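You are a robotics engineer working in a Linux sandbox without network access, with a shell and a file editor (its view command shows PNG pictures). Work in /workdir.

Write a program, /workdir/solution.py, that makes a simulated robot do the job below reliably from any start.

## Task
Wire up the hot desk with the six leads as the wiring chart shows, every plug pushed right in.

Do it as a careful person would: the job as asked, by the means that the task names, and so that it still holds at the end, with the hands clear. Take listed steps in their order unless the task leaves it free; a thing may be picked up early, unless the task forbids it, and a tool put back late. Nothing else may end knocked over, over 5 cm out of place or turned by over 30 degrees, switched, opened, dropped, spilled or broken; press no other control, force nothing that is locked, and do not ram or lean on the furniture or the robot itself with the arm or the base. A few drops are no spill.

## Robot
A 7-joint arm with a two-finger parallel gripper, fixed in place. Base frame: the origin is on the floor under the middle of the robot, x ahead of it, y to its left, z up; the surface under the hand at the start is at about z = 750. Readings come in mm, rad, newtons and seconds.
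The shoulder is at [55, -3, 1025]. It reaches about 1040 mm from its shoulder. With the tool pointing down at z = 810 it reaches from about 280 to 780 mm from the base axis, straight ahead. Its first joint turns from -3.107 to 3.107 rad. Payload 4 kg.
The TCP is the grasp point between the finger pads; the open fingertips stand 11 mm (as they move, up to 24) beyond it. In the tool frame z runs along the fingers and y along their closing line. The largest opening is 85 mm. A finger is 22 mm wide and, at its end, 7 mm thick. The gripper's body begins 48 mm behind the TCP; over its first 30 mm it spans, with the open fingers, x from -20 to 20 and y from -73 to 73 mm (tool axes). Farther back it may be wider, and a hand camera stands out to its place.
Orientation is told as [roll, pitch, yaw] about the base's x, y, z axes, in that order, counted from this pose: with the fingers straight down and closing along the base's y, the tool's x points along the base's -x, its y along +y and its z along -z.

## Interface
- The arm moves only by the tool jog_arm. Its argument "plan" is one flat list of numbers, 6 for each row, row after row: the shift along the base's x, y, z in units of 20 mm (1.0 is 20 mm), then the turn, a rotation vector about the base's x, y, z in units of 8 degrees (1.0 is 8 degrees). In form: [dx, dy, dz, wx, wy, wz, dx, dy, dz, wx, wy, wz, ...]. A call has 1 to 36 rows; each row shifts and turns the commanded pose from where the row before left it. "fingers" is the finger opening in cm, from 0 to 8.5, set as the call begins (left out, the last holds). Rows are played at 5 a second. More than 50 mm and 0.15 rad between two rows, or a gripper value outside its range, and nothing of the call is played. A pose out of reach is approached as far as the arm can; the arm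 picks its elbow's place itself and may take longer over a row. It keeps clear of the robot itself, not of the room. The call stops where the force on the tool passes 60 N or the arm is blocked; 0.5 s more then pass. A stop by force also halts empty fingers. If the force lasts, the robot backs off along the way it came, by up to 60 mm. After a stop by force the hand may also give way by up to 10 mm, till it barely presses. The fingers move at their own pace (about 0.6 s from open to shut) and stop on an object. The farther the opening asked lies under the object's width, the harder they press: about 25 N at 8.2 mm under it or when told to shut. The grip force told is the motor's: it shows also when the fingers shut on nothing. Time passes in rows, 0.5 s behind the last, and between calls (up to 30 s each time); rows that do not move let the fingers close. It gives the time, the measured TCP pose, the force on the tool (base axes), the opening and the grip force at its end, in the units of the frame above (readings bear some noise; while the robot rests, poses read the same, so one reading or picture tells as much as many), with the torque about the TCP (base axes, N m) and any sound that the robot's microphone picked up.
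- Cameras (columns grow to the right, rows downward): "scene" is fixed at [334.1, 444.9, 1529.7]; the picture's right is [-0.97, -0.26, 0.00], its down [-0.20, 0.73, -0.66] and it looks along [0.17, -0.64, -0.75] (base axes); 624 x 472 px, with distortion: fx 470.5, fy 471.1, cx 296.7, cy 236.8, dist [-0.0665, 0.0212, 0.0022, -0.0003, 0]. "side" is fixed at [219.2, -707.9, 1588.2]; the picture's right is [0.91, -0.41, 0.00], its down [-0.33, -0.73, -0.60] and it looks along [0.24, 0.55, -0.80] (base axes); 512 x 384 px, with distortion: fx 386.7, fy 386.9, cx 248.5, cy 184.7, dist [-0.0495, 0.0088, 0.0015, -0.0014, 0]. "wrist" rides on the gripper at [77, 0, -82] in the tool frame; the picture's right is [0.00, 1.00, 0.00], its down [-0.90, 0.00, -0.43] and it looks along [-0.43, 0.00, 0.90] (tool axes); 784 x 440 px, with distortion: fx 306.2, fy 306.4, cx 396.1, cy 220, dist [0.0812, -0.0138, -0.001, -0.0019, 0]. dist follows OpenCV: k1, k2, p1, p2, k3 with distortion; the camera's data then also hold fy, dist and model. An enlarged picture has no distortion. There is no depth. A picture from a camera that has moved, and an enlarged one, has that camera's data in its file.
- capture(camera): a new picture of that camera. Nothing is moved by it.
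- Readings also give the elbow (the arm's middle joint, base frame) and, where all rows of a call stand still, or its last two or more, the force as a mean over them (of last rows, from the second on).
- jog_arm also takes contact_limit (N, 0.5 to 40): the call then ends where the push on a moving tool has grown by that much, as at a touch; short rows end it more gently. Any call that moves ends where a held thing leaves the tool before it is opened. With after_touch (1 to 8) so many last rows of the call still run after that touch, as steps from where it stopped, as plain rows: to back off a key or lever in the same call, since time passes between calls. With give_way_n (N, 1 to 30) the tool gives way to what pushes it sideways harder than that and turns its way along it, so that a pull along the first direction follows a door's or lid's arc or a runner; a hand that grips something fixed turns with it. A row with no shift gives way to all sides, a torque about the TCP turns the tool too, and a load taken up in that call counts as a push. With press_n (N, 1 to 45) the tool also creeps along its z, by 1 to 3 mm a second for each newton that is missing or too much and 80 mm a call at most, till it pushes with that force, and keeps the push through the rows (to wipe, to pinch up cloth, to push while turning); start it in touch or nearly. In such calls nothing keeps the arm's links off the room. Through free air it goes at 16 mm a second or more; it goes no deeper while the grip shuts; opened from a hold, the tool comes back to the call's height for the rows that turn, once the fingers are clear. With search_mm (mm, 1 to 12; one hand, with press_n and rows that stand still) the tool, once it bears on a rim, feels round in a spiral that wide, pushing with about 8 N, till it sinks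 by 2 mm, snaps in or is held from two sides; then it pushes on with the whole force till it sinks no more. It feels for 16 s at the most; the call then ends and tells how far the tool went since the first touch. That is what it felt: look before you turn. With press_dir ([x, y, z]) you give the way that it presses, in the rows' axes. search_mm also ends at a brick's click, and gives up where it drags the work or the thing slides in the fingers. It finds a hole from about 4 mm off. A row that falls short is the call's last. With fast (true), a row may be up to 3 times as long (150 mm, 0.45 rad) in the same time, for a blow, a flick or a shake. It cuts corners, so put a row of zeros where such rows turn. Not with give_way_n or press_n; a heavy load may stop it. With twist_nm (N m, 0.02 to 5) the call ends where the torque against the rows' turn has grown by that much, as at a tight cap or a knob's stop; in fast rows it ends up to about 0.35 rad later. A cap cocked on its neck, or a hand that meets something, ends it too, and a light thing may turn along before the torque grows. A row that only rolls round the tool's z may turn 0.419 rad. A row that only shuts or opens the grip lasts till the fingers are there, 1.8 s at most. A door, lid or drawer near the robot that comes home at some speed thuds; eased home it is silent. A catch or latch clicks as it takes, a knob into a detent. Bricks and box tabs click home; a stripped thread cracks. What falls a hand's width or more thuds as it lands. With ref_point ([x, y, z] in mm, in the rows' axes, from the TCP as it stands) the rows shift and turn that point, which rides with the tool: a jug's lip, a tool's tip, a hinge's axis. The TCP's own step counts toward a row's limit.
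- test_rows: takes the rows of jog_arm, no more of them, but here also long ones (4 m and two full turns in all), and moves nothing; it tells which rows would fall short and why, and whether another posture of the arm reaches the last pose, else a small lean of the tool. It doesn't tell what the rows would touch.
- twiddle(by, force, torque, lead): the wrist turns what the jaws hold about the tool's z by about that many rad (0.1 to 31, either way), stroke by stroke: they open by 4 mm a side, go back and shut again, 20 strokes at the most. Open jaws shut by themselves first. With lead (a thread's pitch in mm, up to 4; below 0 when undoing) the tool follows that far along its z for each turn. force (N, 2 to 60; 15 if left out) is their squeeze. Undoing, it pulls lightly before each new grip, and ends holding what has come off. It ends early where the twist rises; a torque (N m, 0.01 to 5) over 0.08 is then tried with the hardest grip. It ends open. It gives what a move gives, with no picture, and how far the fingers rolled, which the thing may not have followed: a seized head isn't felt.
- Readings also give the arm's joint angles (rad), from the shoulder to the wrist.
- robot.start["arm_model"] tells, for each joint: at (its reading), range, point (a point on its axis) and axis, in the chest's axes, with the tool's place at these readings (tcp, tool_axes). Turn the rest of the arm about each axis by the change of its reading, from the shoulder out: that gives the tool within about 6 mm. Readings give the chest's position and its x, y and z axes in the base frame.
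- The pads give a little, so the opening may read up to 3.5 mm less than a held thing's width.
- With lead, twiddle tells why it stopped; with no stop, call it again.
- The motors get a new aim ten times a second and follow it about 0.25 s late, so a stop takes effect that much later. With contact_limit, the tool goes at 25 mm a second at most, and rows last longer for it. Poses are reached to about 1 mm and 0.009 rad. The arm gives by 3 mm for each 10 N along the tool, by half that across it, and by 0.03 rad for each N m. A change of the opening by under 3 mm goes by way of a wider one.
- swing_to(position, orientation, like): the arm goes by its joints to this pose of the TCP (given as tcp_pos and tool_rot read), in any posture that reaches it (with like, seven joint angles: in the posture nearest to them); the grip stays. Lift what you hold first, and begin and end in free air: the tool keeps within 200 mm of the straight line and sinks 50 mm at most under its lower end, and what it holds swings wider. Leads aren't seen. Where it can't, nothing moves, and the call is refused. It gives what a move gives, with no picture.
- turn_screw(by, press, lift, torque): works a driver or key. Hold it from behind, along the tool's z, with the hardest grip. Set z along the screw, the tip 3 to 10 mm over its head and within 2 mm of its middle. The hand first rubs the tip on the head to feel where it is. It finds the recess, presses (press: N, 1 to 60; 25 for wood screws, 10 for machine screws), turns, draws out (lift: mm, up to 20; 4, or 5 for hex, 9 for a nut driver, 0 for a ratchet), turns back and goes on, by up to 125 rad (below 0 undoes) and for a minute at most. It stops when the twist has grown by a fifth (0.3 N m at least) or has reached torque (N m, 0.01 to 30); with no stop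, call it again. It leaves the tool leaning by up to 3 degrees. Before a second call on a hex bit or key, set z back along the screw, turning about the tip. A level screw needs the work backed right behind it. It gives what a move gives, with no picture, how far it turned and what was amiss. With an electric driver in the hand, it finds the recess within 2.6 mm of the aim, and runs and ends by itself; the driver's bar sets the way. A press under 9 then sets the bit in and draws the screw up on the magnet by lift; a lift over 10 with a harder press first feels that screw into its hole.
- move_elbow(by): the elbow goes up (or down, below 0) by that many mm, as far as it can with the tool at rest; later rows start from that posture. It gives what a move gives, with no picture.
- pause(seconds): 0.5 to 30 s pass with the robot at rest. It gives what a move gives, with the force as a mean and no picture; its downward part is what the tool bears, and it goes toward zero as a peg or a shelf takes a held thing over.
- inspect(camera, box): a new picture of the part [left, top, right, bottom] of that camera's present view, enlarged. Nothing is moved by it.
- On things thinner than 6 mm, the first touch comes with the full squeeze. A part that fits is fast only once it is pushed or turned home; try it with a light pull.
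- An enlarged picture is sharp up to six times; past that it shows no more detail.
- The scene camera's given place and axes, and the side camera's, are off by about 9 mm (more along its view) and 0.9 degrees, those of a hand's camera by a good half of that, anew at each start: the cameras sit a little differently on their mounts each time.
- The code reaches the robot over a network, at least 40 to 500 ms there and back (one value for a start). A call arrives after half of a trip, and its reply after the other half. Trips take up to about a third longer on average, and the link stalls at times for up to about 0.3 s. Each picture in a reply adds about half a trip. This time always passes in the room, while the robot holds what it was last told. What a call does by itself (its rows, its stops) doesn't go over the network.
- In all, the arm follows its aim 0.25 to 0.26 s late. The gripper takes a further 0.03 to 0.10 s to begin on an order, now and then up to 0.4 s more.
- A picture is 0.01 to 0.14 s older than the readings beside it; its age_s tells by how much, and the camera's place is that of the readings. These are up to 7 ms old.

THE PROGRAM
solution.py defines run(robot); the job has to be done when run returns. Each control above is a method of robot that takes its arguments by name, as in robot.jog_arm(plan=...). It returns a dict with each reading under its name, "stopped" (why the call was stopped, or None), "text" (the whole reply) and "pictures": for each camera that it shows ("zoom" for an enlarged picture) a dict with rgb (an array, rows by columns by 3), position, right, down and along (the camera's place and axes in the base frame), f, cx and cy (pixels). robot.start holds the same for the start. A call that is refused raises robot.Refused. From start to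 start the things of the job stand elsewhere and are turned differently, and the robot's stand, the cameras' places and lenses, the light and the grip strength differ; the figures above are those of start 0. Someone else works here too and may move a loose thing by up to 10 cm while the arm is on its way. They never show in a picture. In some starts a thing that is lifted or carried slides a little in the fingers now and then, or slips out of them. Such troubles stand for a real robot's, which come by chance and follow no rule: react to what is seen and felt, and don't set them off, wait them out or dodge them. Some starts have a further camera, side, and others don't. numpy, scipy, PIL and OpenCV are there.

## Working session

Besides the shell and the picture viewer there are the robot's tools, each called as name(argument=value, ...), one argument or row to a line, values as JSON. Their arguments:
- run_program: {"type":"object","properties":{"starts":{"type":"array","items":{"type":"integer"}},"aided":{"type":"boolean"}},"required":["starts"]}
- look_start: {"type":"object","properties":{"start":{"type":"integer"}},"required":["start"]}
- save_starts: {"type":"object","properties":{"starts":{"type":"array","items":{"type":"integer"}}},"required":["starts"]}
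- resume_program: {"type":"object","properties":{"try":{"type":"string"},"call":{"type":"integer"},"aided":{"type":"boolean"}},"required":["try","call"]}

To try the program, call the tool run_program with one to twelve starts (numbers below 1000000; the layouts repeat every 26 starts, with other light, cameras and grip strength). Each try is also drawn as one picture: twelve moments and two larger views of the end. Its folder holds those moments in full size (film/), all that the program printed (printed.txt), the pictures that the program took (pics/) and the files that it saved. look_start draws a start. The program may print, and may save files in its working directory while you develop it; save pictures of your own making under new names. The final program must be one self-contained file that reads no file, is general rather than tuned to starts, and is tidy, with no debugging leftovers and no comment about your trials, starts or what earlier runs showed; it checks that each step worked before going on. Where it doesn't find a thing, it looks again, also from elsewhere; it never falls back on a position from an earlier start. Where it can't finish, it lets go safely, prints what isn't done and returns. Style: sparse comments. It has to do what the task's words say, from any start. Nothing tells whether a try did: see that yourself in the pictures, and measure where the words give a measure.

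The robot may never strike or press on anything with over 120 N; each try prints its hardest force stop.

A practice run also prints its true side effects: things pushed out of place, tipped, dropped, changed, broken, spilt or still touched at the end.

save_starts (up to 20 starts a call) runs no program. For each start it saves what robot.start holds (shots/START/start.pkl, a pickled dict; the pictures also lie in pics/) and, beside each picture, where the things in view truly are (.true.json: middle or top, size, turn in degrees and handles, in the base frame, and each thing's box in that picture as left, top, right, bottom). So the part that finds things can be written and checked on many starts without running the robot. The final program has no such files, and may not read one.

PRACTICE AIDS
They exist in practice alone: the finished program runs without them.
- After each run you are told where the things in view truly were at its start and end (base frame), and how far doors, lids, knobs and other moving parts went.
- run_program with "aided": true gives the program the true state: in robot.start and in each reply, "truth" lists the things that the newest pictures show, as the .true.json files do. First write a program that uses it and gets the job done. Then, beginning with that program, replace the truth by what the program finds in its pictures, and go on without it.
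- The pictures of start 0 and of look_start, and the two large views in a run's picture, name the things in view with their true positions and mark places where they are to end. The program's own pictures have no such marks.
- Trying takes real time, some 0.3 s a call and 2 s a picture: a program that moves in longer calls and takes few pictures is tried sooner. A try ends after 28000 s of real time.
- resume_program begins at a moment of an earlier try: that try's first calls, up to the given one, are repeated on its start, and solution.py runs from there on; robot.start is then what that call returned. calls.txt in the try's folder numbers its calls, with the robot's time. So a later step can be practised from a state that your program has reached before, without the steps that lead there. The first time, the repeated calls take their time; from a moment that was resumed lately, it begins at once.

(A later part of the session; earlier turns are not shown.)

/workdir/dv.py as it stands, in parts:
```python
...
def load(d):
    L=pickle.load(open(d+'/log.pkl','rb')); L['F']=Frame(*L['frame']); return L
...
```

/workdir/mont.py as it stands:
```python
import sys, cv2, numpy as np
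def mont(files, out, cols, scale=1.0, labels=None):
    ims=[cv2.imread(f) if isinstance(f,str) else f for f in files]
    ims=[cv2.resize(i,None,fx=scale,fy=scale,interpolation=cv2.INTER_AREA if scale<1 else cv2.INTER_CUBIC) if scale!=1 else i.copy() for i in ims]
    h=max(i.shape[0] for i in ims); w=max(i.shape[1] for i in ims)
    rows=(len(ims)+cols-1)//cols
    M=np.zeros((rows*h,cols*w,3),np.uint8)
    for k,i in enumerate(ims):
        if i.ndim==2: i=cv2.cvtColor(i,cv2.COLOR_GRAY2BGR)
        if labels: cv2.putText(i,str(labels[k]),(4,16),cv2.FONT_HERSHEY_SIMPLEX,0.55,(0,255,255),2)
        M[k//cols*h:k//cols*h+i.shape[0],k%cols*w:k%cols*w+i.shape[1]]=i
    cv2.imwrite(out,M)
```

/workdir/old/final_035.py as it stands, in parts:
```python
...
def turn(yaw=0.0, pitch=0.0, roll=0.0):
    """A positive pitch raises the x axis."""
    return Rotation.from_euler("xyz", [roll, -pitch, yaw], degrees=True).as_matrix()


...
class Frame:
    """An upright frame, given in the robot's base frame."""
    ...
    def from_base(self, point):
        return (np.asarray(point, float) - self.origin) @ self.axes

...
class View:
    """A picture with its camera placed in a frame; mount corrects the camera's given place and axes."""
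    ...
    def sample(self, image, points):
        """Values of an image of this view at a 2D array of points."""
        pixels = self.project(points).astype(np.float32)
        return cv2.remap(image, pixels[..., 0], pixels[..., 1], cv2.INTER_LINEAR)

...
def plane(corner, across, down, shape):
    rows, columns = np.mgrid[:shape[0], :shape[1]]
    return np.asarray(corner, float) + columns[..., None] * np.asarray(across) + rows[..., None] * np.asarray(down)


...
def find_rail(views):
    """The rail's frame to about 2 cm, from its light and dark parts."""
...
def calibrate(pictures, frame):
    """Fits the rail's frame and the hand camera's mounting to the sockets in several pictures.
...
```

save_starts(
  starts=[100020,100021,100022,100023,100024,100025,100026,100027,100028,100029,100030,100031,100032,100033,100034,100035,100036,100037,100038,100039],
)

```text
shots/100020: start.pkl, pics/000_scene.true.json, pics/000_wrist.true.json, pics/000_side.true.json
shots/100021: start.pkl, pics/000_scene.true.json, pics/000_wrist.true.json, pics/000_side.true.json
shots/100022: start.pkl, pics/000_scene.true.json, pics/000_wrist.true.json, pics/000_side.true.json
shots/100023: start.pkl, pics/000_scene.true.json, pics/000_wrist.true.json, pics/000_side.true.json
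shots/100024: start.pkl, pics/000_scene.true.json, pics/000_wrist.true.json, pics/000_side.true.json
shots/100025: start.pkl, pics/000_scene.true.json, pics/000_wrist.true.json, pics/000_side.true.json
shots/100026: start.pkl, pics/000_scene.true.json, pics/000_wrist.true.json, pics/000_side.true.json
shots/100027: start.pkl, pics/000_scene.true.json, pics/000_wrist.true.json, pics/000_side.true.json
shots/100028: start.pkl, pics/000_scene.true.json, pics/000_wrist.true.json, pics/000_side.true.json
shots/100029: start.pkl, pics/000_scene.true.json, pics/000_wrist.true.json, pics/000_side.true.json
shots/100030: start.pkl, pics/000_scene.true.json, pics/000_wrist.true.json, pics/000_side.true.json
shots/100031: start.pkl, pics/000_scene.true.json, pics/000_wrist.true.json, pics/000_side.true.json
shots/100032: start.pkl, pics/000_scene.true.json, pics/000_wrist.true.json, pics/000_side.true.json
shots/100033: start.pkl, pics/000_scene.true.json, pics/000_wrist.true.json, pics/000_side.true.json
shots/100034: start.pkl, pics/000_scene.true.json, pics/000_wrist.true.json, pics/000_side.true.json
shots/100035: start.pkl, pics/000_scene.true.json, pics/000_wrist.true.json, pics/000_side.true.json
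shots/100036: start.pkl, pics/000_scene.true.json, pics/000_wrist.true.json, pics/000_side.true.json
shots/100037: start.pkl, pics/000_scene.true.json, pics/000_wrist.true.json, pics/000_side.true.json
shots/100038: start.pkl, pics/000_scene.true.json, pics/000_wrist.true.json, pics/000_side.true.json
shots/100039: start.pkl, pics/000_scene.true.json, pics/000_wrist.true.json, pics/000_side.true.json
```

save_starts(
  starts=[100040,100041,100042,100043,100044,100045,100046,100047,100048,100049,100050,100051,100052,100053,100054,100055,100056,100057,100058,100059],
)

```text
shots/100040: start.pkl, pics/000_scene.true.json, pics/000_wrist.true.json, pics/000_side.true.json
shots/100041: start.pkl, pics/000_scene.true.json, pics/000_wrist.true.json, pics/000_side.true.json
shots/100042: start.pkl, pics/000_scene.true.json, pics/000_wrist.true.json, pics/000_side.true.json
shots/100043: start.pkl, pics/000_scene.true.json, pics/000_wrist.true.json, pics/000_side.true.json
shots/100044: start.pkl, pics/000_scene.true.json, pics/000_wrist.true.json, pics/000_side.true.json
shots/100045: start.pkl, pics/000_scene.true.json, pics/000_wrist.true.json, pics/000_side.true.json
shots/100046: start.pkl, pics/000_scene.true.json, pics/000_wrist.true.json, pics/000_side.true.json
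shots/100047: start.pkl, pics/000_scene.true.json, pics/000_wrist.true.json, pics/000_side.true.json
shots/100048: start.pkl, pics/000_scene.true.json, pics/000_wrist.true.json, pics/000_side.true.json
shots/100049: start.pkl, pics/000_scene.true.json, pics/000_wrist.true.json, pics/000_side.true.json
shots/100050: start.pkl, pics/000_scene.true.json, pics/000_wrist.true.json, pics/000_side.true.json
shots/100051: start.pkl, pics/000_scene.true.json, pics/000_wrist.true.json, pics/000_side.true.json
shots/100052: start.pkl, pics/000_scene.true.json, pics/000_wrist.true.json, pics/000_side.true.json
shots/100053: start.pkl, pics/000_scene.true.json, pics/000_wrist.true.json, pics/000_side.true.json
shots/100054: start.pkl, pics/000_scene.true.json, pics/000_wrist.true.json, pics/000_side.true.json
shots/100055: start.pkl, pics/000_scene.true.json, pics/000_wrist.true.json, pics/000_side.true.json
shots/100056: start.pkl, pics/000_scene.true.json, pics/000_wrist.true.json, pics/000_side.true.json
shots/100057: start.pkl, pics/000_scene.true.json, pics/000_wrist.true.json, pics/000_side.true.json
shots/100058: start.pkl, pics/000_scene.true.json, pics/000_wrist.true.json, pics/000_side.true.json
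shots/100059: start.pkl, pics/000_scene.true.json, pics/000_wrist.true.json, pics/000_side.true.json
```

save_starts(
  starts=[100060,100061,100062,100063,100064,100065,100066,100067,100068,100069,100070,100071,100072,100073,100074,100075,100076,100077,100078,100079],
)

```text
shots/100060: start.pkl, pics/000_scene.true.json, pics/000_wrist.true.json, pics/000_side.true.json
shots/100061: start.pkl, pics/000_scene.true.json, pics/000_wrist.true.json, pics/000_side.true.json
shots/100062: start.pkl, pics/000_scene.true.json, pics/000_wrist.true.json, pics/000_side.true.json
shots/100063: start.pkl, pics/000_scene.true.json, pics/000_wrist.true.json, pics/000_side.true.json
shots/100064: start.pkl, pics/000_scene.true.json, pics/000_wrist.true.json, pics/000_side.true.json
shots/100065: start.pkl, pics/000_scene.true.json, pics/000_wrist.true.json, pics/000_side.true.json
shots/100066: start.pkl, pics/000_scene.true.json, pics/000_wrist.true.json, pics/000_side.true.json
shots/100067: start.pkl, pics/000_scene.true.json, pics/000_wrist.true.json, pics/000_side.true.json
shots/100068: start.pkl, pics/000_scene.true.json, pics/000_wrist.true.json, pics/000_side.true.json
shots/100069: start.pkl, pics/000_scene.true.json, pics/000_wrist.true.json, pics/000_side.true.json
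shots/100070: start.pkl, pics/000_scene.true.json, pics/000_wrist.true.json, pics/000_side.true.json
shots/100071: start.pkl, pics/000_scene.true.json, pics/000_wrist.true.json, pics/000_side.true.json
shots/100072: start.pkl, pics/000_scene.true.json, pics/000_wrist.true.json, pics/000_side.true.json
shots/100073: start.pkl, pics/000_scene.true.json, pics/000_wrist.true.json, pics/000_side.true.json
shots/100074: start.pkl, pics/000_scene.true.json, pics/000_wrist.true.json, pics/000_side.true.json
shots/100075: start.pkl, pics/000_scene.true.json, pics/000_wrist.true.json, pics/000_side.true.json
shots/100076: start.pkl, pics/000_scene.true.json, pics/000_wrist.true.json, pics/000_side.true.json
shots/100077: start.pkl, pics/000_scene.true.json, pics/000_wrist.true.json, pics/000_side.true.json
shots/100078: start.pkl, pics/000_scene.true.json, pics/000_wrist.true.json, pics/000_side.true.json
shots/100079: start.pkl, pics/000_scene.true.json, pics/000_wrist.true.json, pics/000_side.true.json
```

save_starts(
  starts=[100080,100081,100082,100083,100084,100085,100086,100087,100088,100089,100090,100091,100092,100093,100094,100095,100096,100097,100098,100099],
)

```text
shots/100080: start.pkl, pics/000_scene.true.json, pics/000_wrist.true.json, pics/000_side.true.json
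shots/100081: start.pkl, pics/000_scene.true.json, pics/000_wrist.true.json, pics/000_side.true.json
shots/100082: start.pkl, pics/000_scene.true.json, pics/000_wrist.true.json, pics/000_side.true.json
shots/100083: start.pkl, pics/000_scene.true.json, pics/000_wrist.true.json, pics/000_side.true.json
shots/100084: start.pkl, pics/000_scene.true.json, pics/000_wrist.true.json, pics/000_side.true.json
shots/100085: start.pkl, pics/000_scene.true.json, pics/000_wrist.true.json, pics/000_side.true.json
shots/100086: start.pkl, pics/000_scene.true.json, pics/000_wrist.true.json, pics/000_side.true.json
shots/100087: start.pkl, pics/000_scene.true.json, pics/000_wrist.true.json, pics/000_side.true.json
shots/100088: start.pkl, pics/000_scene.true.json, pics/000_wrist.true.json, pics/000_side.true.json
shots/100089: start.pkl, pics/000_scene.true.json, pics/000_wrist.true.json, pics/000_side.true.json
shots/100090: start.pkl, pics/000_scene.true.json, pics/000_wrist.true.json, pics/000_side.true.json
shots/100091: start.pkl, pics/000_scene.true.json, pics/000_wrist.true.json, pics/000_side.true.json
shots/100092: start.pkl, pics/000_scene.true.json, pics/000_wrist.true.json, pics/000_side.true.json
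shots/100093: start.pkl, pics/000_scene.true.json, pics/000_wrist.true.json, pics/000_side.true.json
shots/100094: start.pkl, pics/000_scene.true.json, pics/000_wrist.true.json, pics/000_side.true.json
shots/100095: start.pkl, pics/000_scene.true.json, pics/000_wrist.true.json, pics/000_side.true.json
shots/100096: start.pkl, pics/000_scene.true.json, pics/000_wrist.true.json, pics/000_side.true.json
shots/100097: start.pkl, pics/000_scene.true.json, pics/000_wrist.true.json, pics/000_side.true.json
shots/100098: start.pkl, pics/000_scene.true.json, pics/000_wrist.true.json, pics/000_side.true.json
shots/100099: start.pkl, pics/000_scene.true.json, pics/000_wrist.true.json, pics/000_side.true.json
```

save_starts(
  starts=[100100,100101,100102,100103,100104,100105,100106,100107,100108,100109,100110,100111,100112,100113,100114,100115,100116,100117,100118,100119],
)

```text
shots/100100: start.pkl, pics/000_scene.true.json, pics/000_wrist.true.json, pics/000_side.true.json
shots/100101: start.pkl, pics/000_scene.true.json, pics/000_wrist.true.json, pics/000_side.true.json
shots/100102: start.pkl, pics/000_scene.true.json, pics/000_wrist.true.json, pics/000_side.true.json
shots/100103: start.pkl, pics/000_scene.true.json, pics/000_wrist.true.json, pics/000_side.true.json
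shots/100104: start.pkl, pics/000_scene.true.json, pics/000_wrist.true.json, pics/000_side.true.json
shots/100105: start.pkl, pics/000_scene.true.json, pics/000_wrist.true.json, pics/000_side.true.json
shots/100106: start.pkl, pics/000_scene.true.json, pics/000_wrist.true.json, pics/000_side.true.json
shots/100107: start.pkl, pics/000_scene.true.json, pics/000_wrist.true.json, pics/000_side.true.json
shots/100108: start.pkl, pics/000_scene.true.json, pics/000_wrist.true.json, pics/000_side.true.json
shots/100109: start.pkl, pics/000_scene.true.json, pics/000_wrist.true.json, pics/000_side.true.json
shots/100110: start.pkl, pics/000_scene.true.json, pics/000_wrist.true.json, pics/000_side.true.json
shots/100111: start.pkl, pics/000_scene.true.json, pics/000_wrist.true.json, pics/000_side.true.json
shots/100112: start.pkl, pics/000_scene.true.json, pics/000_wrist.true.json, pics/000_side.true.json
shots/100113: start.pkl, pics/000_scene.true.json, pics/000_wrist.true.json, pics/000_side.true.json
shots/100114: start.pkl, pics/000_scene.true.json, pics/000_wrist.true.json, pics/000_side.true.json
shots/100115: start.pkl, pics/000_scene.true.json, pics/000_wrist.true.json, pics/000_side.true.json
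shots/100116: start.pkl, pics/000_scene.true.json, pics/000_wrist.true.json, pics/000_side.true.json
shots/100117: start.pkl, pics/000_scene.true.json, pics/000_wrist.true.json, pics/000_side.true.json
shots/100118: start.pkl, pics/000_scene.true.json, pics/000_wrist.true.json, pics/000_side.true.json
shots/100119: start.pkl, pics/000_scene.true.json, pics/000_wrist.true.json, pics/000_side.true.json
```

save_starts(
  starts=[100120,100121,100122,100123,100124,100125,100126,100127,100128,100129,100130,100131,100132,100133,100134,100135,100136,100137,100138,100139],
)

```text
shots/100120: start.pkl, pics/000_scene.true.json, pics/000_wrist.true.json, pics/000_side.true.json
shots/100121: start.pkl, pics/000_scene.true.json, pics/000_wrist.true.json, pics/000_side.true.json
shots/100122: start.pkl, pics/000_scene.true.json, pics/000_wrist.true.json, pics/000_side.true.json
shots/100123: start.pkl, pics/000_scene.true.json, pics/000_wrist.true.json, pics/000_side.true.json
shots/100124: start.pkl, pics/000_scene.true.json, pics/000_wrist.true.json, pics/000_side.true.json
shots/100125: start.pkl, pics/000_scene.true.json, pics/000_wrist.true.json, pics/000_side.true.json
shots/100126: start.pkl, pics/000_scene.true.json, pics/000_wrist.true.json, pics/000_side.true.json
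shots/100127: start.pkl, pics/000_scene.true.json, pics/000_wrist.true.json, pics/000_side.true.json
shots/100128: start.pkl, pics/000_scene.true.json, pics/000_wrist.true.json, pics/000_side.true.json
shots/100129: start.pkl, pics/000_scene.true.json, pics/000_wrist.true.json, pics/000_side.true.json
shots/100130: start.pkl, pics/000_scene.true.json, pics/000_wrist.true.json, pics/000_side.true.json
shots/100131: start.pkl, pics/000_scene.true.json, pics/000_wrist.true.json, pics/000_side.true.json
shots/100132: start.pkl, pics/000_scene.true.json, pics/000_wrist.true.json, pics/000_side.true.json
shots/100133: start.pkl, pics/000_scene.true.json, pics/000_wrist.true.json, pics/000_side.true.json
shots/100134: start.pkl, pics/000_scene.true.json, pics/000_wrist.true.json, pics/000_side.true.json
shots/100135: start.pkl, pics/000_scene.true.json, pics/000_wrist.true.json, pics/000_side.true.json
shots/100136: start.pkl, pics/000_scene.true.json, pics/000_wrist.true.json, pics/000_side.true.json
shots/100137: start.pkl, pics/000_scene.true.json, pics/000_wrist.true.json, pics/000_side.true.json
shots/100138: start.pkl, pics/000_scene.true.json, pics/000_wrist.true.json, pics/000_side.true.json
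shots/100139: start.pkl, pics/000_scene.true.json, pics/000_wrist.true.json, pics/000_side.true.json
```

save_starts(
  starts=[100140,100141,100142,100143,100144,100145,100146,100147,100148,100149,100150,100151,100152,100153,100154,100155,100156,100157,100158,100159],
)

```text
shots/100140: start.pkl, pics/000_scene.true.json, pics/000_wrist.true.json, pics/000_side.true.json
shots/100141: start.pkl, pics/000_scene.true.json, pics/000_wrist.true.json, pics/000_side.true.json
shots/100142: start.pkl, pics/000_scene.true.json, pics/000_wrist.true.json, pics/000_side.true.json
shots/100143: start.pkl, pics/000_scene.true.json, pics/000_wrist.true.json, pics/000_side.true.json
shots/100144: start.pkl, pics/000_scene.true.json, pics/000_wrist.true.json, pics/000_side.true.json
shots/100145: start.pkl, pics/000_scene.true.json, pics/000_wrist.true.json, pics/000_side.true.json
shots/100146: start.pkl, pics/000_scene.true.json, pics/000_wrist.true.json, pics/000_side.true.json
shots/100147: start.pkl, pics/000_scene.true.json, pics/000_wrist.true.json, pics/000_side.true.json
shots/100148: start.pkl, pics/000_scene.true.json, pics/000_wrist.true.json, pics/000_side.true.json
shots/100149: start.pkl, pics/000_scene.true.json, pics/000_wrist.true.json, pics/000_side.true.json
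shots/100150: start.pkl, pics/000_scene.true.json, pics/000_wrist.true.json, pics/000_side.true.json
shots/100151: start.pkl, pics/000_scene.true.json, pics/000_wrist.true.json, pics/000_side.true.json
shots/100152: start.pkl, pics/000_scene.true.json, pics/000_wrist.true.json, pics/000_side.true.json
shots/100153: start.pkl, pics/000_scene.true.json, pics/000_wrist.true.json, pics/000_side.true.json
shots/100154: start.pkl, pics/000_scene.true.json, pics/000_wrist.true.json, pics/000_side.true.json
shots/100155: start.pkl, pics/000_scene.true.json, pics/000_wrist.true.json, pics/000_side.true.json
shots/100156: start.pkl, pics/000_scene.true.json, pics/000_wrist.true.json, pics/000_side.true.json
shots/100157: start.pkl, pics/000_scene.true.json, pics/000_wrist.true.json, pics/000_side.true.json
shots/100158: start.pkl, pics/000_scene.true.json, pics/000_wrist.true.json, pics/000_side.true.json
shots/100159: start.pkl, pics/000_scene.true.json, pics/000_wrist.true.json, pics/000_side.true.json
```

```bash
cd /workdir; cat > t25.py <<'EOF'
import sys, glob, json, cv2, pickle, numpy as np
sys.path.insert(0,'old')
import final_035 as S
np.set_printoptions(precision=1,suppress=True,linewidth=200,legacy="1.25")
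def pic(f):
    d=json.load(open(f[:-4]+'.json')); d['rgb']=cv2.imread(f)[...,::-1].copy(); return d
T={}
for n in range(2002,2028):
    run=glob.glob(f'runs/03[567]_start{n}')[0]
    fs=sorted(glob.glob(run+'/pics/*_wrist.png'))
    fr=S.find_rail([S.View(pic(run+'/pics/000_scene.png'),S.Frame())])
    fr,mount,k=S.calibrate([pic(f) for f in fs[1:7]],fr)
    T[n%26]=(*fr.origin,fr.yaw)
pickle.dump(T,open('true_frames.pkl','wb'))
out={}
for d in sorted(glob.glob('shots/*'),key=lambda d:int(d[6:])):
    n=int(d[6:]); s=pickle.load(open(d+'/start.pkl','rb')); tf=S.Frame(*T[n%26]); r={}
    for c,p in s['pictures'].items():
        f=S.find_rail([S.View(p,S.Frame())]); v=S.View(p,tf)
        r[c]=dict(err=np.r_[tf.from_base(f.origin)[:2],f.yaw-tf.yaw],eye=v.eye)
    r['tcp']=tf.from_base(s['tcp_pos']); r['rot']=s['tool_rot']; r['yaw']=tf.yaw
    out[n]=r
pickle.dump(out,open('rough_all.pkl','wb'))
EOF
time python3 t25.py; python3 - <<'EOF'
import pickle,numpy as np
np.set_printoptions(precision=0,suppress=True,linewidth=200,legacy="1.25")
o=pickle.load(open('/workdir/rough_all.pkl','rb'))
for c in ('scene','side','wrist'):
    E=np.array([r[c]['err'] for r in o.values() if c in r]); print(c,len(E),'pct50/90/97/100',np.percentile(np.abs(E),[50,90,97,100],axis=0).T.round(1).tolist())
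    for n,r in o.items():
        if c in r and (np.abs(r[c]['err'])>[32,40,4]).any(): print('   ',n,n%26,r[c]['err'],'eye',r[c]['eye'])
print('tcp',np.percentile([r['tcp'] for r in o.values()],[0,50,100],axis=0))
print('scene eye',np.percentile([r['scene']['eye'] for r in o.values()],[0,5,50,95,100],axis=0))
print('wrist eye',np.percentile([r['wrist']['eye'] for r in o.values()],[0,5,50,95,100],axis=0))
EOF
```

```text
Still running in the background as job /tmp/bash_jobs.1000/4b035ea06fbc (pid 11446).
```

```bash
cd /workdir; cat /tmp/bash_jobs.1000/4b035ea06fbc/stdout /tmp/bash_jobs.1000/4b035ea06fbc/stderr; ls -la true_frames.pkl rough_all.pkl; top -bn1 | head -12
```

```text
-rw-r--r-- 1 agent agent 2208 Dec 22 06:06 true_frames.pkl
top - 06:22:53 up 13:37,  0 users,  load average: 1.05, 1.07, 0.87
Tasks: 76 total, 2 running, 74 sleep, 0 d-sleep, 0 stopped, 0 zombie
%Cpu(s): 50.0 us,  2.4 sy,  0.0 ni, 47.6 id,  0.0 wa,  0.0 hi,  0.0 si,  0.0 st 
MiB Mem :   3987.3 total,   3172.4 free,    445.1 used,    622.3 buff/cache     
MiB Swap:      0.0 total,      0.0 free,      0.0 used.   3542.2 avail Mem 

  PID USER      PR  NI    VIRT    RES    SHR S  %CPU  %MEM     TIME+ COMMAND
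11449 agent     20   0  512792 121028  58632 R  98.2   3.0  19:42.63 python3.13
    1 root      10 -10   68952  13844   9564 S   0.0   0.3   7:15.38 process_a+
    2 root      20   0       0      0      0 S   0.0   0.0   0:00.01 kthreadd
    3 root      20   0       0      0      0 S   0.0   0.0   0:00.00 pool_work+
    4 root       0 -20       0      0      0 I   0.0   0.0   0:00.00 kworker/R+ls: cannot access 'rough_all.pkl': No such file or directory
```

```bash
cd /workdir; python3 - <<'EOF'
import glob,json,numpy as np
from mont import mont
L=[]
for d in glob.glob('shots/*'):
    j=json.load(open(d+'/pics/000_scene.json')); L.append((round(np.degrees(np.arcsin(-j['along'][2]))),d[6:],j['f']))
L.sort(); print(L[:24]); print(L[-6:]); print(np.histogram([l[0] for l in L],bins=range(0,100,10)))
sel=L[:9]+L[-3:]
mont([f'shots/{l[1]}/pics/000_scene.png' for l in sel],'v/low.png',4,0.52,[f'{l[1]} {l[0]}' for l in sel])
EOF
```

```text
[(12, '130561', 605.0), (13, '100034', 561.9), (13, '100143', 581.2), (14, '100021', 608.6), (14, '100074', 535.6), (14, '100111', 559.1), (14, '100150', 545.6), (15, '100063', 600.1), (15, '100118', 539.0), (15, '20', 538.9), (15, '21', 557.5), (15, '30', 610.4), (18, '100043', 606.3), (18, '100147', 610.4), (18, '100157', 607.0), (18, '26', 580.8), (21, '100007', 567.9), (23, '100102', 586.1), (26, '100071', 604.5), (31, '100077', 610.4), (32, '100075', 610.4), (33, '100082', 610.4), (34, '100089', 569.7), (36, '100020', 451.3)]
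[(60, '100131', 415.6), (60, '27', 468.4), (61, '100059', 462.8), (61, '13', 480.4), (63, '100032', 490.9), (80, '100001', 580.2)]
(array([ 0, 16,  3, 35, 78, 54,  5,  0,  1]), array([ 0, 10, 20, 30, 40, 50, 60, 70, 80, 90]))
```

View /workdir/v/low.png

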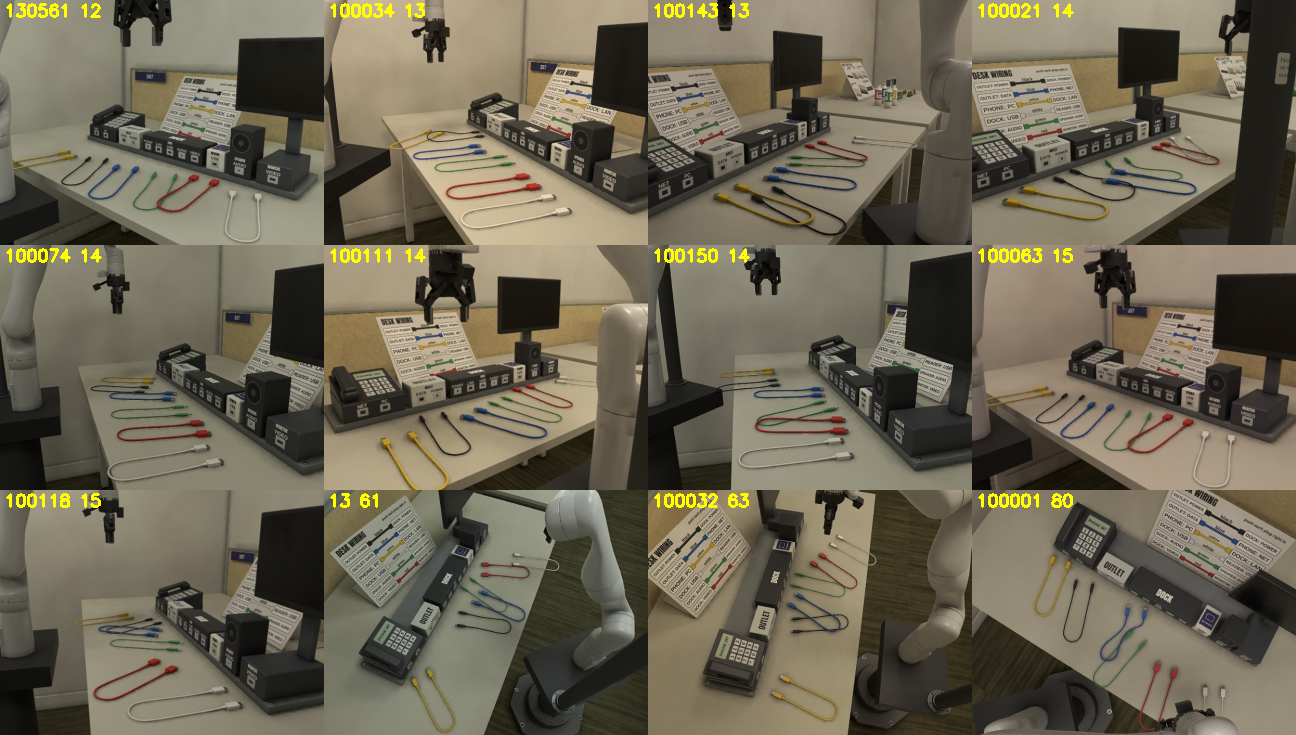

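```bash
cat /tmp/bash_jobs.1000/4b035ea06fbc/stdout /tmp/bash_jobs.1000/4b035ea06fbc/stderr
```

```text
scene 192 pct50/90/97/100 [[11.6, 26.2, 33.2, 81.6], [11.1, 25.0, 32.1, 388.0], [0.5, 1.5, 1.7, 4.4]]
    19 19 [-34.  -3.   0.] eye [-666. -382.  761.]
    30 4 [-61.  20.  -2.] eye [-668.  702.  331.]
    100010 14 [-37.  17.   1.] eye [-583. -616.  716.]
    100030 8 [-34.   2.   1.] eye [-760. -617. 1032.]
    100038 16 [-33.   6.   1.] eye [-574.  651.  628.]
    100063 15 [-40. -12.   0.] eye [-736. -651.  368.]
    100096 22 [-33. -21.   0.] eye [-769. -758.  871.]
    100111 11 [-32.  12.   0.] eye [-763.  567.  327.]
    100113 13 [-33. -25.   1.] eye [-554. -543.  741.]
    100115 15 [ -2. 388.  -1.] eye [-524. -657.  702.]
    100149 23 [-20. -36.   4.] eye [-489. -449.  819.]
    130561 15 [-82. -31.  -1.] eye [-771. -621.  337.]
side 192 pct50/90/97/100 [[8.2, 21.7, 33.7, 352.5], [8.5, 23.2, 38.8, 365.1], [0.5, 1.4, 4.5, 9.0]]
    100006 10 [-36. -18.   0.] eye [-927. -931. 1254.]
    100009 13 [-16. -11.   5.] eye [-499. -595.  722.]
    100029 7 [ -72. -277.    1.] eye [-276.  737.  698.]
    100036 14 [-101.  255.    5.] eye [-552. -606.  754.]
    100053 5 [-36. -34.   8.] eye [-452. -532.  852.]
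    100057 9 [ -4. -42.   0.] eye [-740. -791. 1476.]
    100093 19 [32. 27.  0.] eye [-1156.  -751.  1192.]
    100106 6 [-30. -48.  -0.] eye [ -905. -1179.  1006.]
    100110 10 [353. -93.  -5.] eye [-702. -759.  958.]
    100117 17 [-33. -12.  -4.] eye [-287.  511.  848.]
    100139 13 [-62.  13.  -9.] eye [-443.  718.  783.]
    100148 22 [-20.  -1.   4.] eye [-493. -449.  826.]
    100156 4 [-12. 365.   0.] eye [-453.  569.  812.]
wrist 192 pct50/90/97/100 [[11.2, 27.9, 108.6, 308.0], [6.8, 326.0, 358.1, 657.1], [0.5, 2.8, 18.2, 88.0]]
    0 0 [-92. -32.  -5.] eye [-413. -147.  398.]
    3 3 [-166. -337.    2.] eye [-467. -130.  383.]
    4 4 [-27. 322.   1.] eye [-379.  355.  423.]
    13 13 [ -78. -267.   29.] eye [-407. -166.  363.]
    19 19 [-16. 351.   0.] eye [-388.  470.  423.]
    24 24 [-11. 344.   0.] eye [-401.  442.  437.]
    27 1 [ -94. -329.    9.] eye [-403. -117.  410.]
    100002 6 [-175. -342.    1.] eye [-464. -152.  362.]
    100006 10 [-79.   4.  17.] eye [-419. -162.  372.]
    100015 19 [-103. -275.    3.] eye [-184.  147.  405.]
    100016 20 [-22. 346.  -0.] eye [-422.  419.  400.]
    100017 21 [-13. 316.   0.] eye [-250.  397.  418.]
    100034 12 [-201.  -30.  -16.] eye [-238.  387.  383.]
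    100039 17 [ 63. 360.  88.] eye [-219.  309.  422.]
    100045 23 [ -59. -263.   28.] eye [-408. -139.  396.]
    100051 3 [ -8. 348.  -4.] eye [-263.  426.  399.]
    100055 7 [-107.   39.   19.] eye [-463. -130.  463.]
    100058 10 [ -7. 337.  -0.] eye [-293.  416.  470.]
    100059 11 [-34. -17.  -3.] eye [-358. -200.  408.]
    100074 0 [ -0. 326.  -4.] eye [-260.  409.  381.]
    100075 1 [ -6. 424.  -0.] eye [-272.  353.  370.]
    100085 11 [-11. 377.   1.] eye [-252.  282.  376.]
    100086 12 [-12. 351.   1.] eye [-271.  412.  374.]
    100087 13 [-15. -55.   1.] eye [-372. -130.  389.]
    100102 2 [-25. 357.   0.] eye [-388.  431.  412.]
    100103 3 [-15. 330.   0.] eye [-294.  428.  442.]
    100105 5 [-113.  622.   18.] eye [-209.  151.  472.]
    100109 9 [-12. 314.  -0.] eye [-232.  393.  429.]
    100110 10 [-104. -290.   23.] eye [-346. -138.  368.]
    100116 16 [-91. -50.  -3.] eye [-383. -209.  402.]
    100117 17 [-120.  657.   19.] eye [-167.  187.  455.]
    100129 3 [-21. 316.   1.] eye [-503.  -54.  470.]
    100130 4 [-308. -135.    0.] eye [-378.  354.  414.]
    100131 5 [ -6. 347.   1.] eye [-242.  281.  463.]
    100134 8 [ -3. 150.  -1.] eye [-278.  344.  375.]
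    100135 9 [ -6. 406.   1.] eye [-242.  334.  381.]
    100140 14 [-11. 322.   1.] eye [-357.  398.  441.]
    100143 17 [-57. 351.  14.] eye [-214.  301.  461.]
    100144 18 [-79. 313.  -3.] eye [-373.  414.  380.]
    100158 6 [ -0. 138.  -3.] eye [-415. -120.  398.]
tcp [[-429. -263.  281.]
 [-212.   70.  339.]
 [ -69.  428.  391.]]
scene eye [[-1139. -1216.   327.]
 [ -806.  -833.   362.]
 [ -516.  -401.   761.]
 [ -302.   732.  1172.]
 [ -116.   776.  1532.]]
wrist eye [[-503. -253.  362.]
 [-435. -190.  370.]
 [-276.   87.  420.]
 [-182.  413.  472.]
 [-146.  470.  472.]]

real	25m2.867s
user	24m39.650s
sys	0m7.824s
```

```bash
cd /workdir; cat > t26.py <<'EOF'
import sys, glob, json, cv2, pickle, numpy as np
sys.path.insert(0,'old')
import final_035 as S
from multiprocessing import Pool
cv2.setNumThreads(1)
np.set_printoptions(precision=0,suppress=True,linewidth=200,legacy="1.25")
T=pickle.load(open('true_frames.pkl','rb'))
cell, corner, shape, start = 6.0, np.array([-60, -480]), (30, 170), np.array([200, -1100, 0])
stencils={}
for z, x0, x1, y0, y1, weight in S.RAIL_LOOK:
    (i0, j0), (i1, j1) = np.round((np.array([[x0, y0], [x1, y1]]) - corner) / cell).astype(int)
    stencils.setdefault(z, np.zeros(shape, np.float32))[i0:i1, j0:j1] = weight
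flat=S.plane(start,[0,cell,0],[cell,0,0],(150,370))
YAWS=np.arange(-75,76,2.)
big=S.plane([-1100,-1600,0],[0,4,0],[4,0,0],(680,800))
MAPS=[np.ascontiguousarray((((flat@S.turn(y).T)[...,:2]-[-1100,-1600])/4)[...,::-1],np.float32) for y in YAWS]
def volume(p,mask=None):
    v=S.View(p,S.Frame()); grey=cv2.GaussianBlur(v.grey,(0,0),1.0)
    light=np.clip((grey/np.percentile(grey,85)-0.6)/0.15,-1,1).astype(np.float32)
    if mask is not None: light=light*mask
    tops={z:v.sample(light,big+z*S.UP) for z in stencils}
    return np.array([sum(cv2.matchTemplate(cv2.remap(tops[z],m,None,cv2.INTER_LINEAR),st,cv2.TM_CCORR) for z,st in stencils.items()) for m in MAPS])
def best(V,tf):
    k,i,j=np.unravel_index(V.argmax(),V.shape)
    x,y,_=S.turn(YAWS[k])@(start+[i*cell-corner[0]-cell/2,j*cell-corner[1]-cell/2,0])
    return np.r_[tf.from_base([x,y,750])[:2],YAWS[k]-tf.yaw,V.max()]
def one(d):
    n=int(d[6:]); s=pickle.load(open(d+'/start.pkl','rb')); tf=S.Frame(*T[n%26])
    V={c:volume(p) for c,p in s['pictures'].items()}
    return n,{k:best(sum(V[c] for c in k.split('+')),tf) for k in ('scene','side','wrist','scene+wrist','scene+side','scene+side+wrist')}
if __name__=='__main__':
    with Pool(2) as P: o=dict(P.map(one,sorted(glob.glob('shots/*'),key=lambda d:int(d[6:]))))
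    pickle.dump(o,open('rough_all2.pkl','wb'))
    for c in ('scene+wrist','scene+side','scene+side+wrist'):
        E=np.array([r[c] for r in o.values()]); print(c,np.percentile(np.abs(E),[0,50,90,97,100],axis=0).T.round(1).tolist())
        for n,r in o.items():
            if (np.abs(r[c][:3])>[35,40,4.5]).any(): print('   ',n,n%26,r[c],'scene',r['scene'],'wrist',r['wrist'])
EOF
export OMP_NUM_THREADS=1 OPENBLAS_NUM_THREADS=1; time python3 t26.py
```

```text
scene+wrist [[0.1, 9.0, 17.8, 24.1, 69.5], [0.0, 6.4, 15.5, 19.9, 39.7], [0.0, 1.0, 1.1, 2.3, 4.0], [1659.4, 2228.7, 2503.8, 2590.4, 2815.1]]
    30 4 [ -53.   11.   -4. 1756.] scene [ -61.   21.   -2. 1258.] wrist [-16.  -7.  -0. 968.]
    130561 15 [ -70.  -25.   -1. 2109.] scene [ -82.  -31.   -1. 1326.] wrist [  -9.   -1.    1. 1279.]
scene+side [[0.1, 7.8, 18.2, 25.4, 63.3], [0.0, 7.1, 16.2, 23.8, 32.5], [0.0, 1.0, 2.0, 2.0, 4.0], [1797.2, 2489.4, 2708.3, 2835.5, 2906.9]]
    30 4 [ -50.   14.   -2. 1797.] scene [ -61.   21.   -2. 1258.] wrist [-16.  -7.  -0. 968.]
    130561 15 [ -63.  -13.   -1. 1885.] scene [ -82.  -31.   -1. 1326.] wrist [  -9.   -1.    1. 1279.]
scene+side+wrist [[0.1, 5.9, 15.5, 19.1, 63.4], [0.0, 4.4, 12.6, 17.9, 26.3], [0.0, 1.0, 1.1, 2.0, 3.0], [2355.9, 3417.1, 3764.5, 3889.5, 4077.1]]
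    30 4 [ -38.    8.   -2. 2364.] scene [ -61.   21.   -2. 1258.] wrist [-16.  -7.  -0. 968.]
    130561 15 [ -63.  -19.   -1. 2746.] scene [ -82.  -31.   -1. 1326.] wrist [  -9.   -1.    1. 1279.]
real	4m59.987s
user	8m38.787s
sys	0m50.647s
```

```bash
cd /workdir; cat > t27.py <<'EOF'
from t26 import *
def pic(f):
    d=json.load(open(f[:-4]+'.json')); d['rgb']=cv2.imread(f)[...,::-1].copy(); return d
def one(run):
    n=int(run.split('start')[1]); tf=S.Frame(*T[n%26])
    fs=sorted(glob.glob(run+'/pics/*_wrist.png'))
    if len(fs)<25: return n,None
    V=[volume(pic(f)) for f in fs[7:11]]
    return n,(best(sum(V),tf),best(V[0]+V[3],tf),best(V[1]+V[2],tf))
if __name__=='__main__':
    with Pool(2) as P: o=P.map(one,sorted(glob.glob('runs/03[567]_*')))
    for n,r in o: print(n,r)
EOF
export OMP_NUM_THREADS=1 OPENBLAS_NUM_THREADS=1; time python3 t27.py | sed 's/array//g'; python3 - <<'EOF'
import glob
from mont import mont
fs=sorted(glob.glob('/workdir/runs/037_start2026/pics/*_wrist.png'))[7:11]
mont(fs,'/workdir/v/sv.png',2,0.7)
EOF
```

```text
2002 (([ -18.,    5.,   -1., 3693.]), ([ -18.,    5.,   -1., 1563.]), ([ -18.,   11.,   -1., 2131.]))
2003 (([   2.,    8.,    1., 3641.]), ([   0.,    5.,   -1., 1493.]), ([   2.,    8.,    1., 2155.]))
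2004 (([  -4.,   10.,   -0., 3960.]), ([  -4.,    4.,   -0., 1607.]), ([  -4.,   10.,   -0., 2361.]))
2005 (([  -9.,   -2.,    1., 3598.]), ([  -7.,    2.,   -1., 1445.]), ([  -9.,   -2.,    1., 2154.]))
2006 (([ -10.,   11.,   -0., 3495.]), ([ -10.,    5.,   -0., 1489.]), ([ -10.,   11.,   -0., 2010.]))
2007 (([ -20.,    1.,    0., 3460.]), ([ -15.,   94.,   -2., 1386.]), ([ -20.,    1.,    0., 2104.]))
2008 (([ -13.,    3.,    1., 3845.]), ([ -11.,    2.,   -1., 1599.]), ([ -13.,    3.,    1., 2286.]))
2009 (([ -17.,    6.,    1., 3528.]), ([ -17.,    3.,   -1., 1429.]), ([ -17.,    6.,    1., 2124.]))
2010 (([ -10.,    9.,    1., 3633.]), ([  -5.,   12.,   -1., 1501.]), ([ -10.,    9.,    1., 2140.]))
2011 (([  -8.,   16.,   -1., 3815.]), ([  -9.,   10.,   -1., 1577.]), ([  -9.,   11.,    1., 2259.]))
2012 (([  -4.,    5.,    1., 3520.]), ([  -4.,    2.,   -1., 1417.]), ([  -4.,    5.,    1., 2128.]))
2013 (([ -10.,    2.,   -1., 3420.]), ([ -16.,   -4.,   -1., 1373.]), ([ -10.,    2.,   -1., 2050.]))
2014 (([ -16.,   10.,   -0., 3688.]), ([ -16.,    4.,   -0., 1560.]), ([ -16.,   10.,   -0., 2139.]))
2015 (([  -4.,    5.,    0., 3790.]), ([  -4.,    5.,    0., 1554.]), ([  -4.,    5.,    0., 2236.]))
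2016 (([ -16.,   -4.,   -1., 3616.]), ([ -15.,   80.,   -1., 1457.]), ([ -16.,   -4.,   -1., 2210.]))
2017 (([ -15.,   -1.,    1., 3508.]), ([ -15.,    4.,   -1., 1401.]), ([ -15.,   -1.,    1., 2107.]))
2018 (([ -15.,   -0.,    1., 3367.]), ([ -15.,    5.,   -1., 1290.]), ([ -15.,   -0.,    1., 2083.]))
2019 (([ -12.,   -0.,    0., 3474.]), ([ -12.,   84.,    0., 1426.]), ([ -12.,   -0.,    0., 2081.]))
2020 (([  -9.,   -6.,   -1., 3701.]), ([  -9.,   -6.,   -1., 1478.]), ([  -9.,   -6.,   -1., 2223.]))
2021 (([ -10.,    3.,    0., 3709.]), ([ -10.,   -3.,    0., 1493.]), ([ -10.,    3.,    0., 2222.]))
2022 (([ -10.,   -2.,   -0., 3506.]), ([ -10.,   -2.,   -0., 1382.]), ([ -10.,   -2.,   -0., 2124.]))
2023 (([ -16.,    3.,    1., 3440.]), ([ -14.,    2.,   -1., 1348.]), ([ -16.,    3.,    1., 2111.]))
2024 (([ -15.,   -9.,   -0., 3498.]), ([ -15.,   75.,   -0., 1425.]), ([ -15.,   -9.,   -0., 2100.]))
2025 (([ -10.,   -1.,   -0., 3332.]), ([ -10.,   -1.,   -0., 1335.]), ([ -10.,   -1.,   -0., 1997.]))
130561 None
2026 (([ -10.,    8.,   -0., 3759.]), ([ -10.,    8.,   -0., 1514.]), ([ -10.,    8.,   -0., 2245.]))
2027 (([ -10.,   12.,    0., 3462.]), ([ -10.,    6.,    0., 1428.]), ([ -10.,   12.,    0., 2049.]))
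248019 (([  -8.,    1.,    0., 3497.]), ([  -8.,    1.,    0., 1393.]), ([  -8.,    1.,    0., 2104.]))
3004 (([ -10.,    2.,   -1., 3631.]), ([  -8.,   92.,   -1., 1456.]), ([ -10.,    2.,   -1., 2196.]))
391778 (([   2.,    6.,    1., 3634.]), ([   2.,    2.,   -1., 1429.]), ([   2.,    6.,    1., 2218.]))
456002 (([  -6.,    5.,    1., 3726.]), ([  -6.,   -1.,    1., 1472.]), ([  -6.,    5.,    1., 2257.]))
5325 (([ -14.,    8.,   -1., 3652.]), ([ -12.,   92.,   -1., 1453.]), ([ -14.,    8.,   -1., 2205.]))
612345 (([ -22.,   -3.,    0., 3541.]), ([ -22.,   87.,    0., 1435.]), ([ -22.,   -3.,    0., 2112.]))
77123 (([ -11.,    3.,   -1., 3606.]), ([ -11.,    3.,   -1., 1464.]), ([ -11.,    3.,   -1., 2142.]))
777777 (([ -16.,   -1.,    0., 3568.]), ([ -16.,   -7.,    0., 1397.]), ([ -16.,   -1.,    0., 2177.]))
905431 (([ -17.,    3.,   -1., 3510.]), ([ -15.,   93.,   -1., 1409.]), ([ -17.,    3.,   -1., 2123.]))
real	1m14.924s
user	2m4.539s
sys	0m10.974s
```

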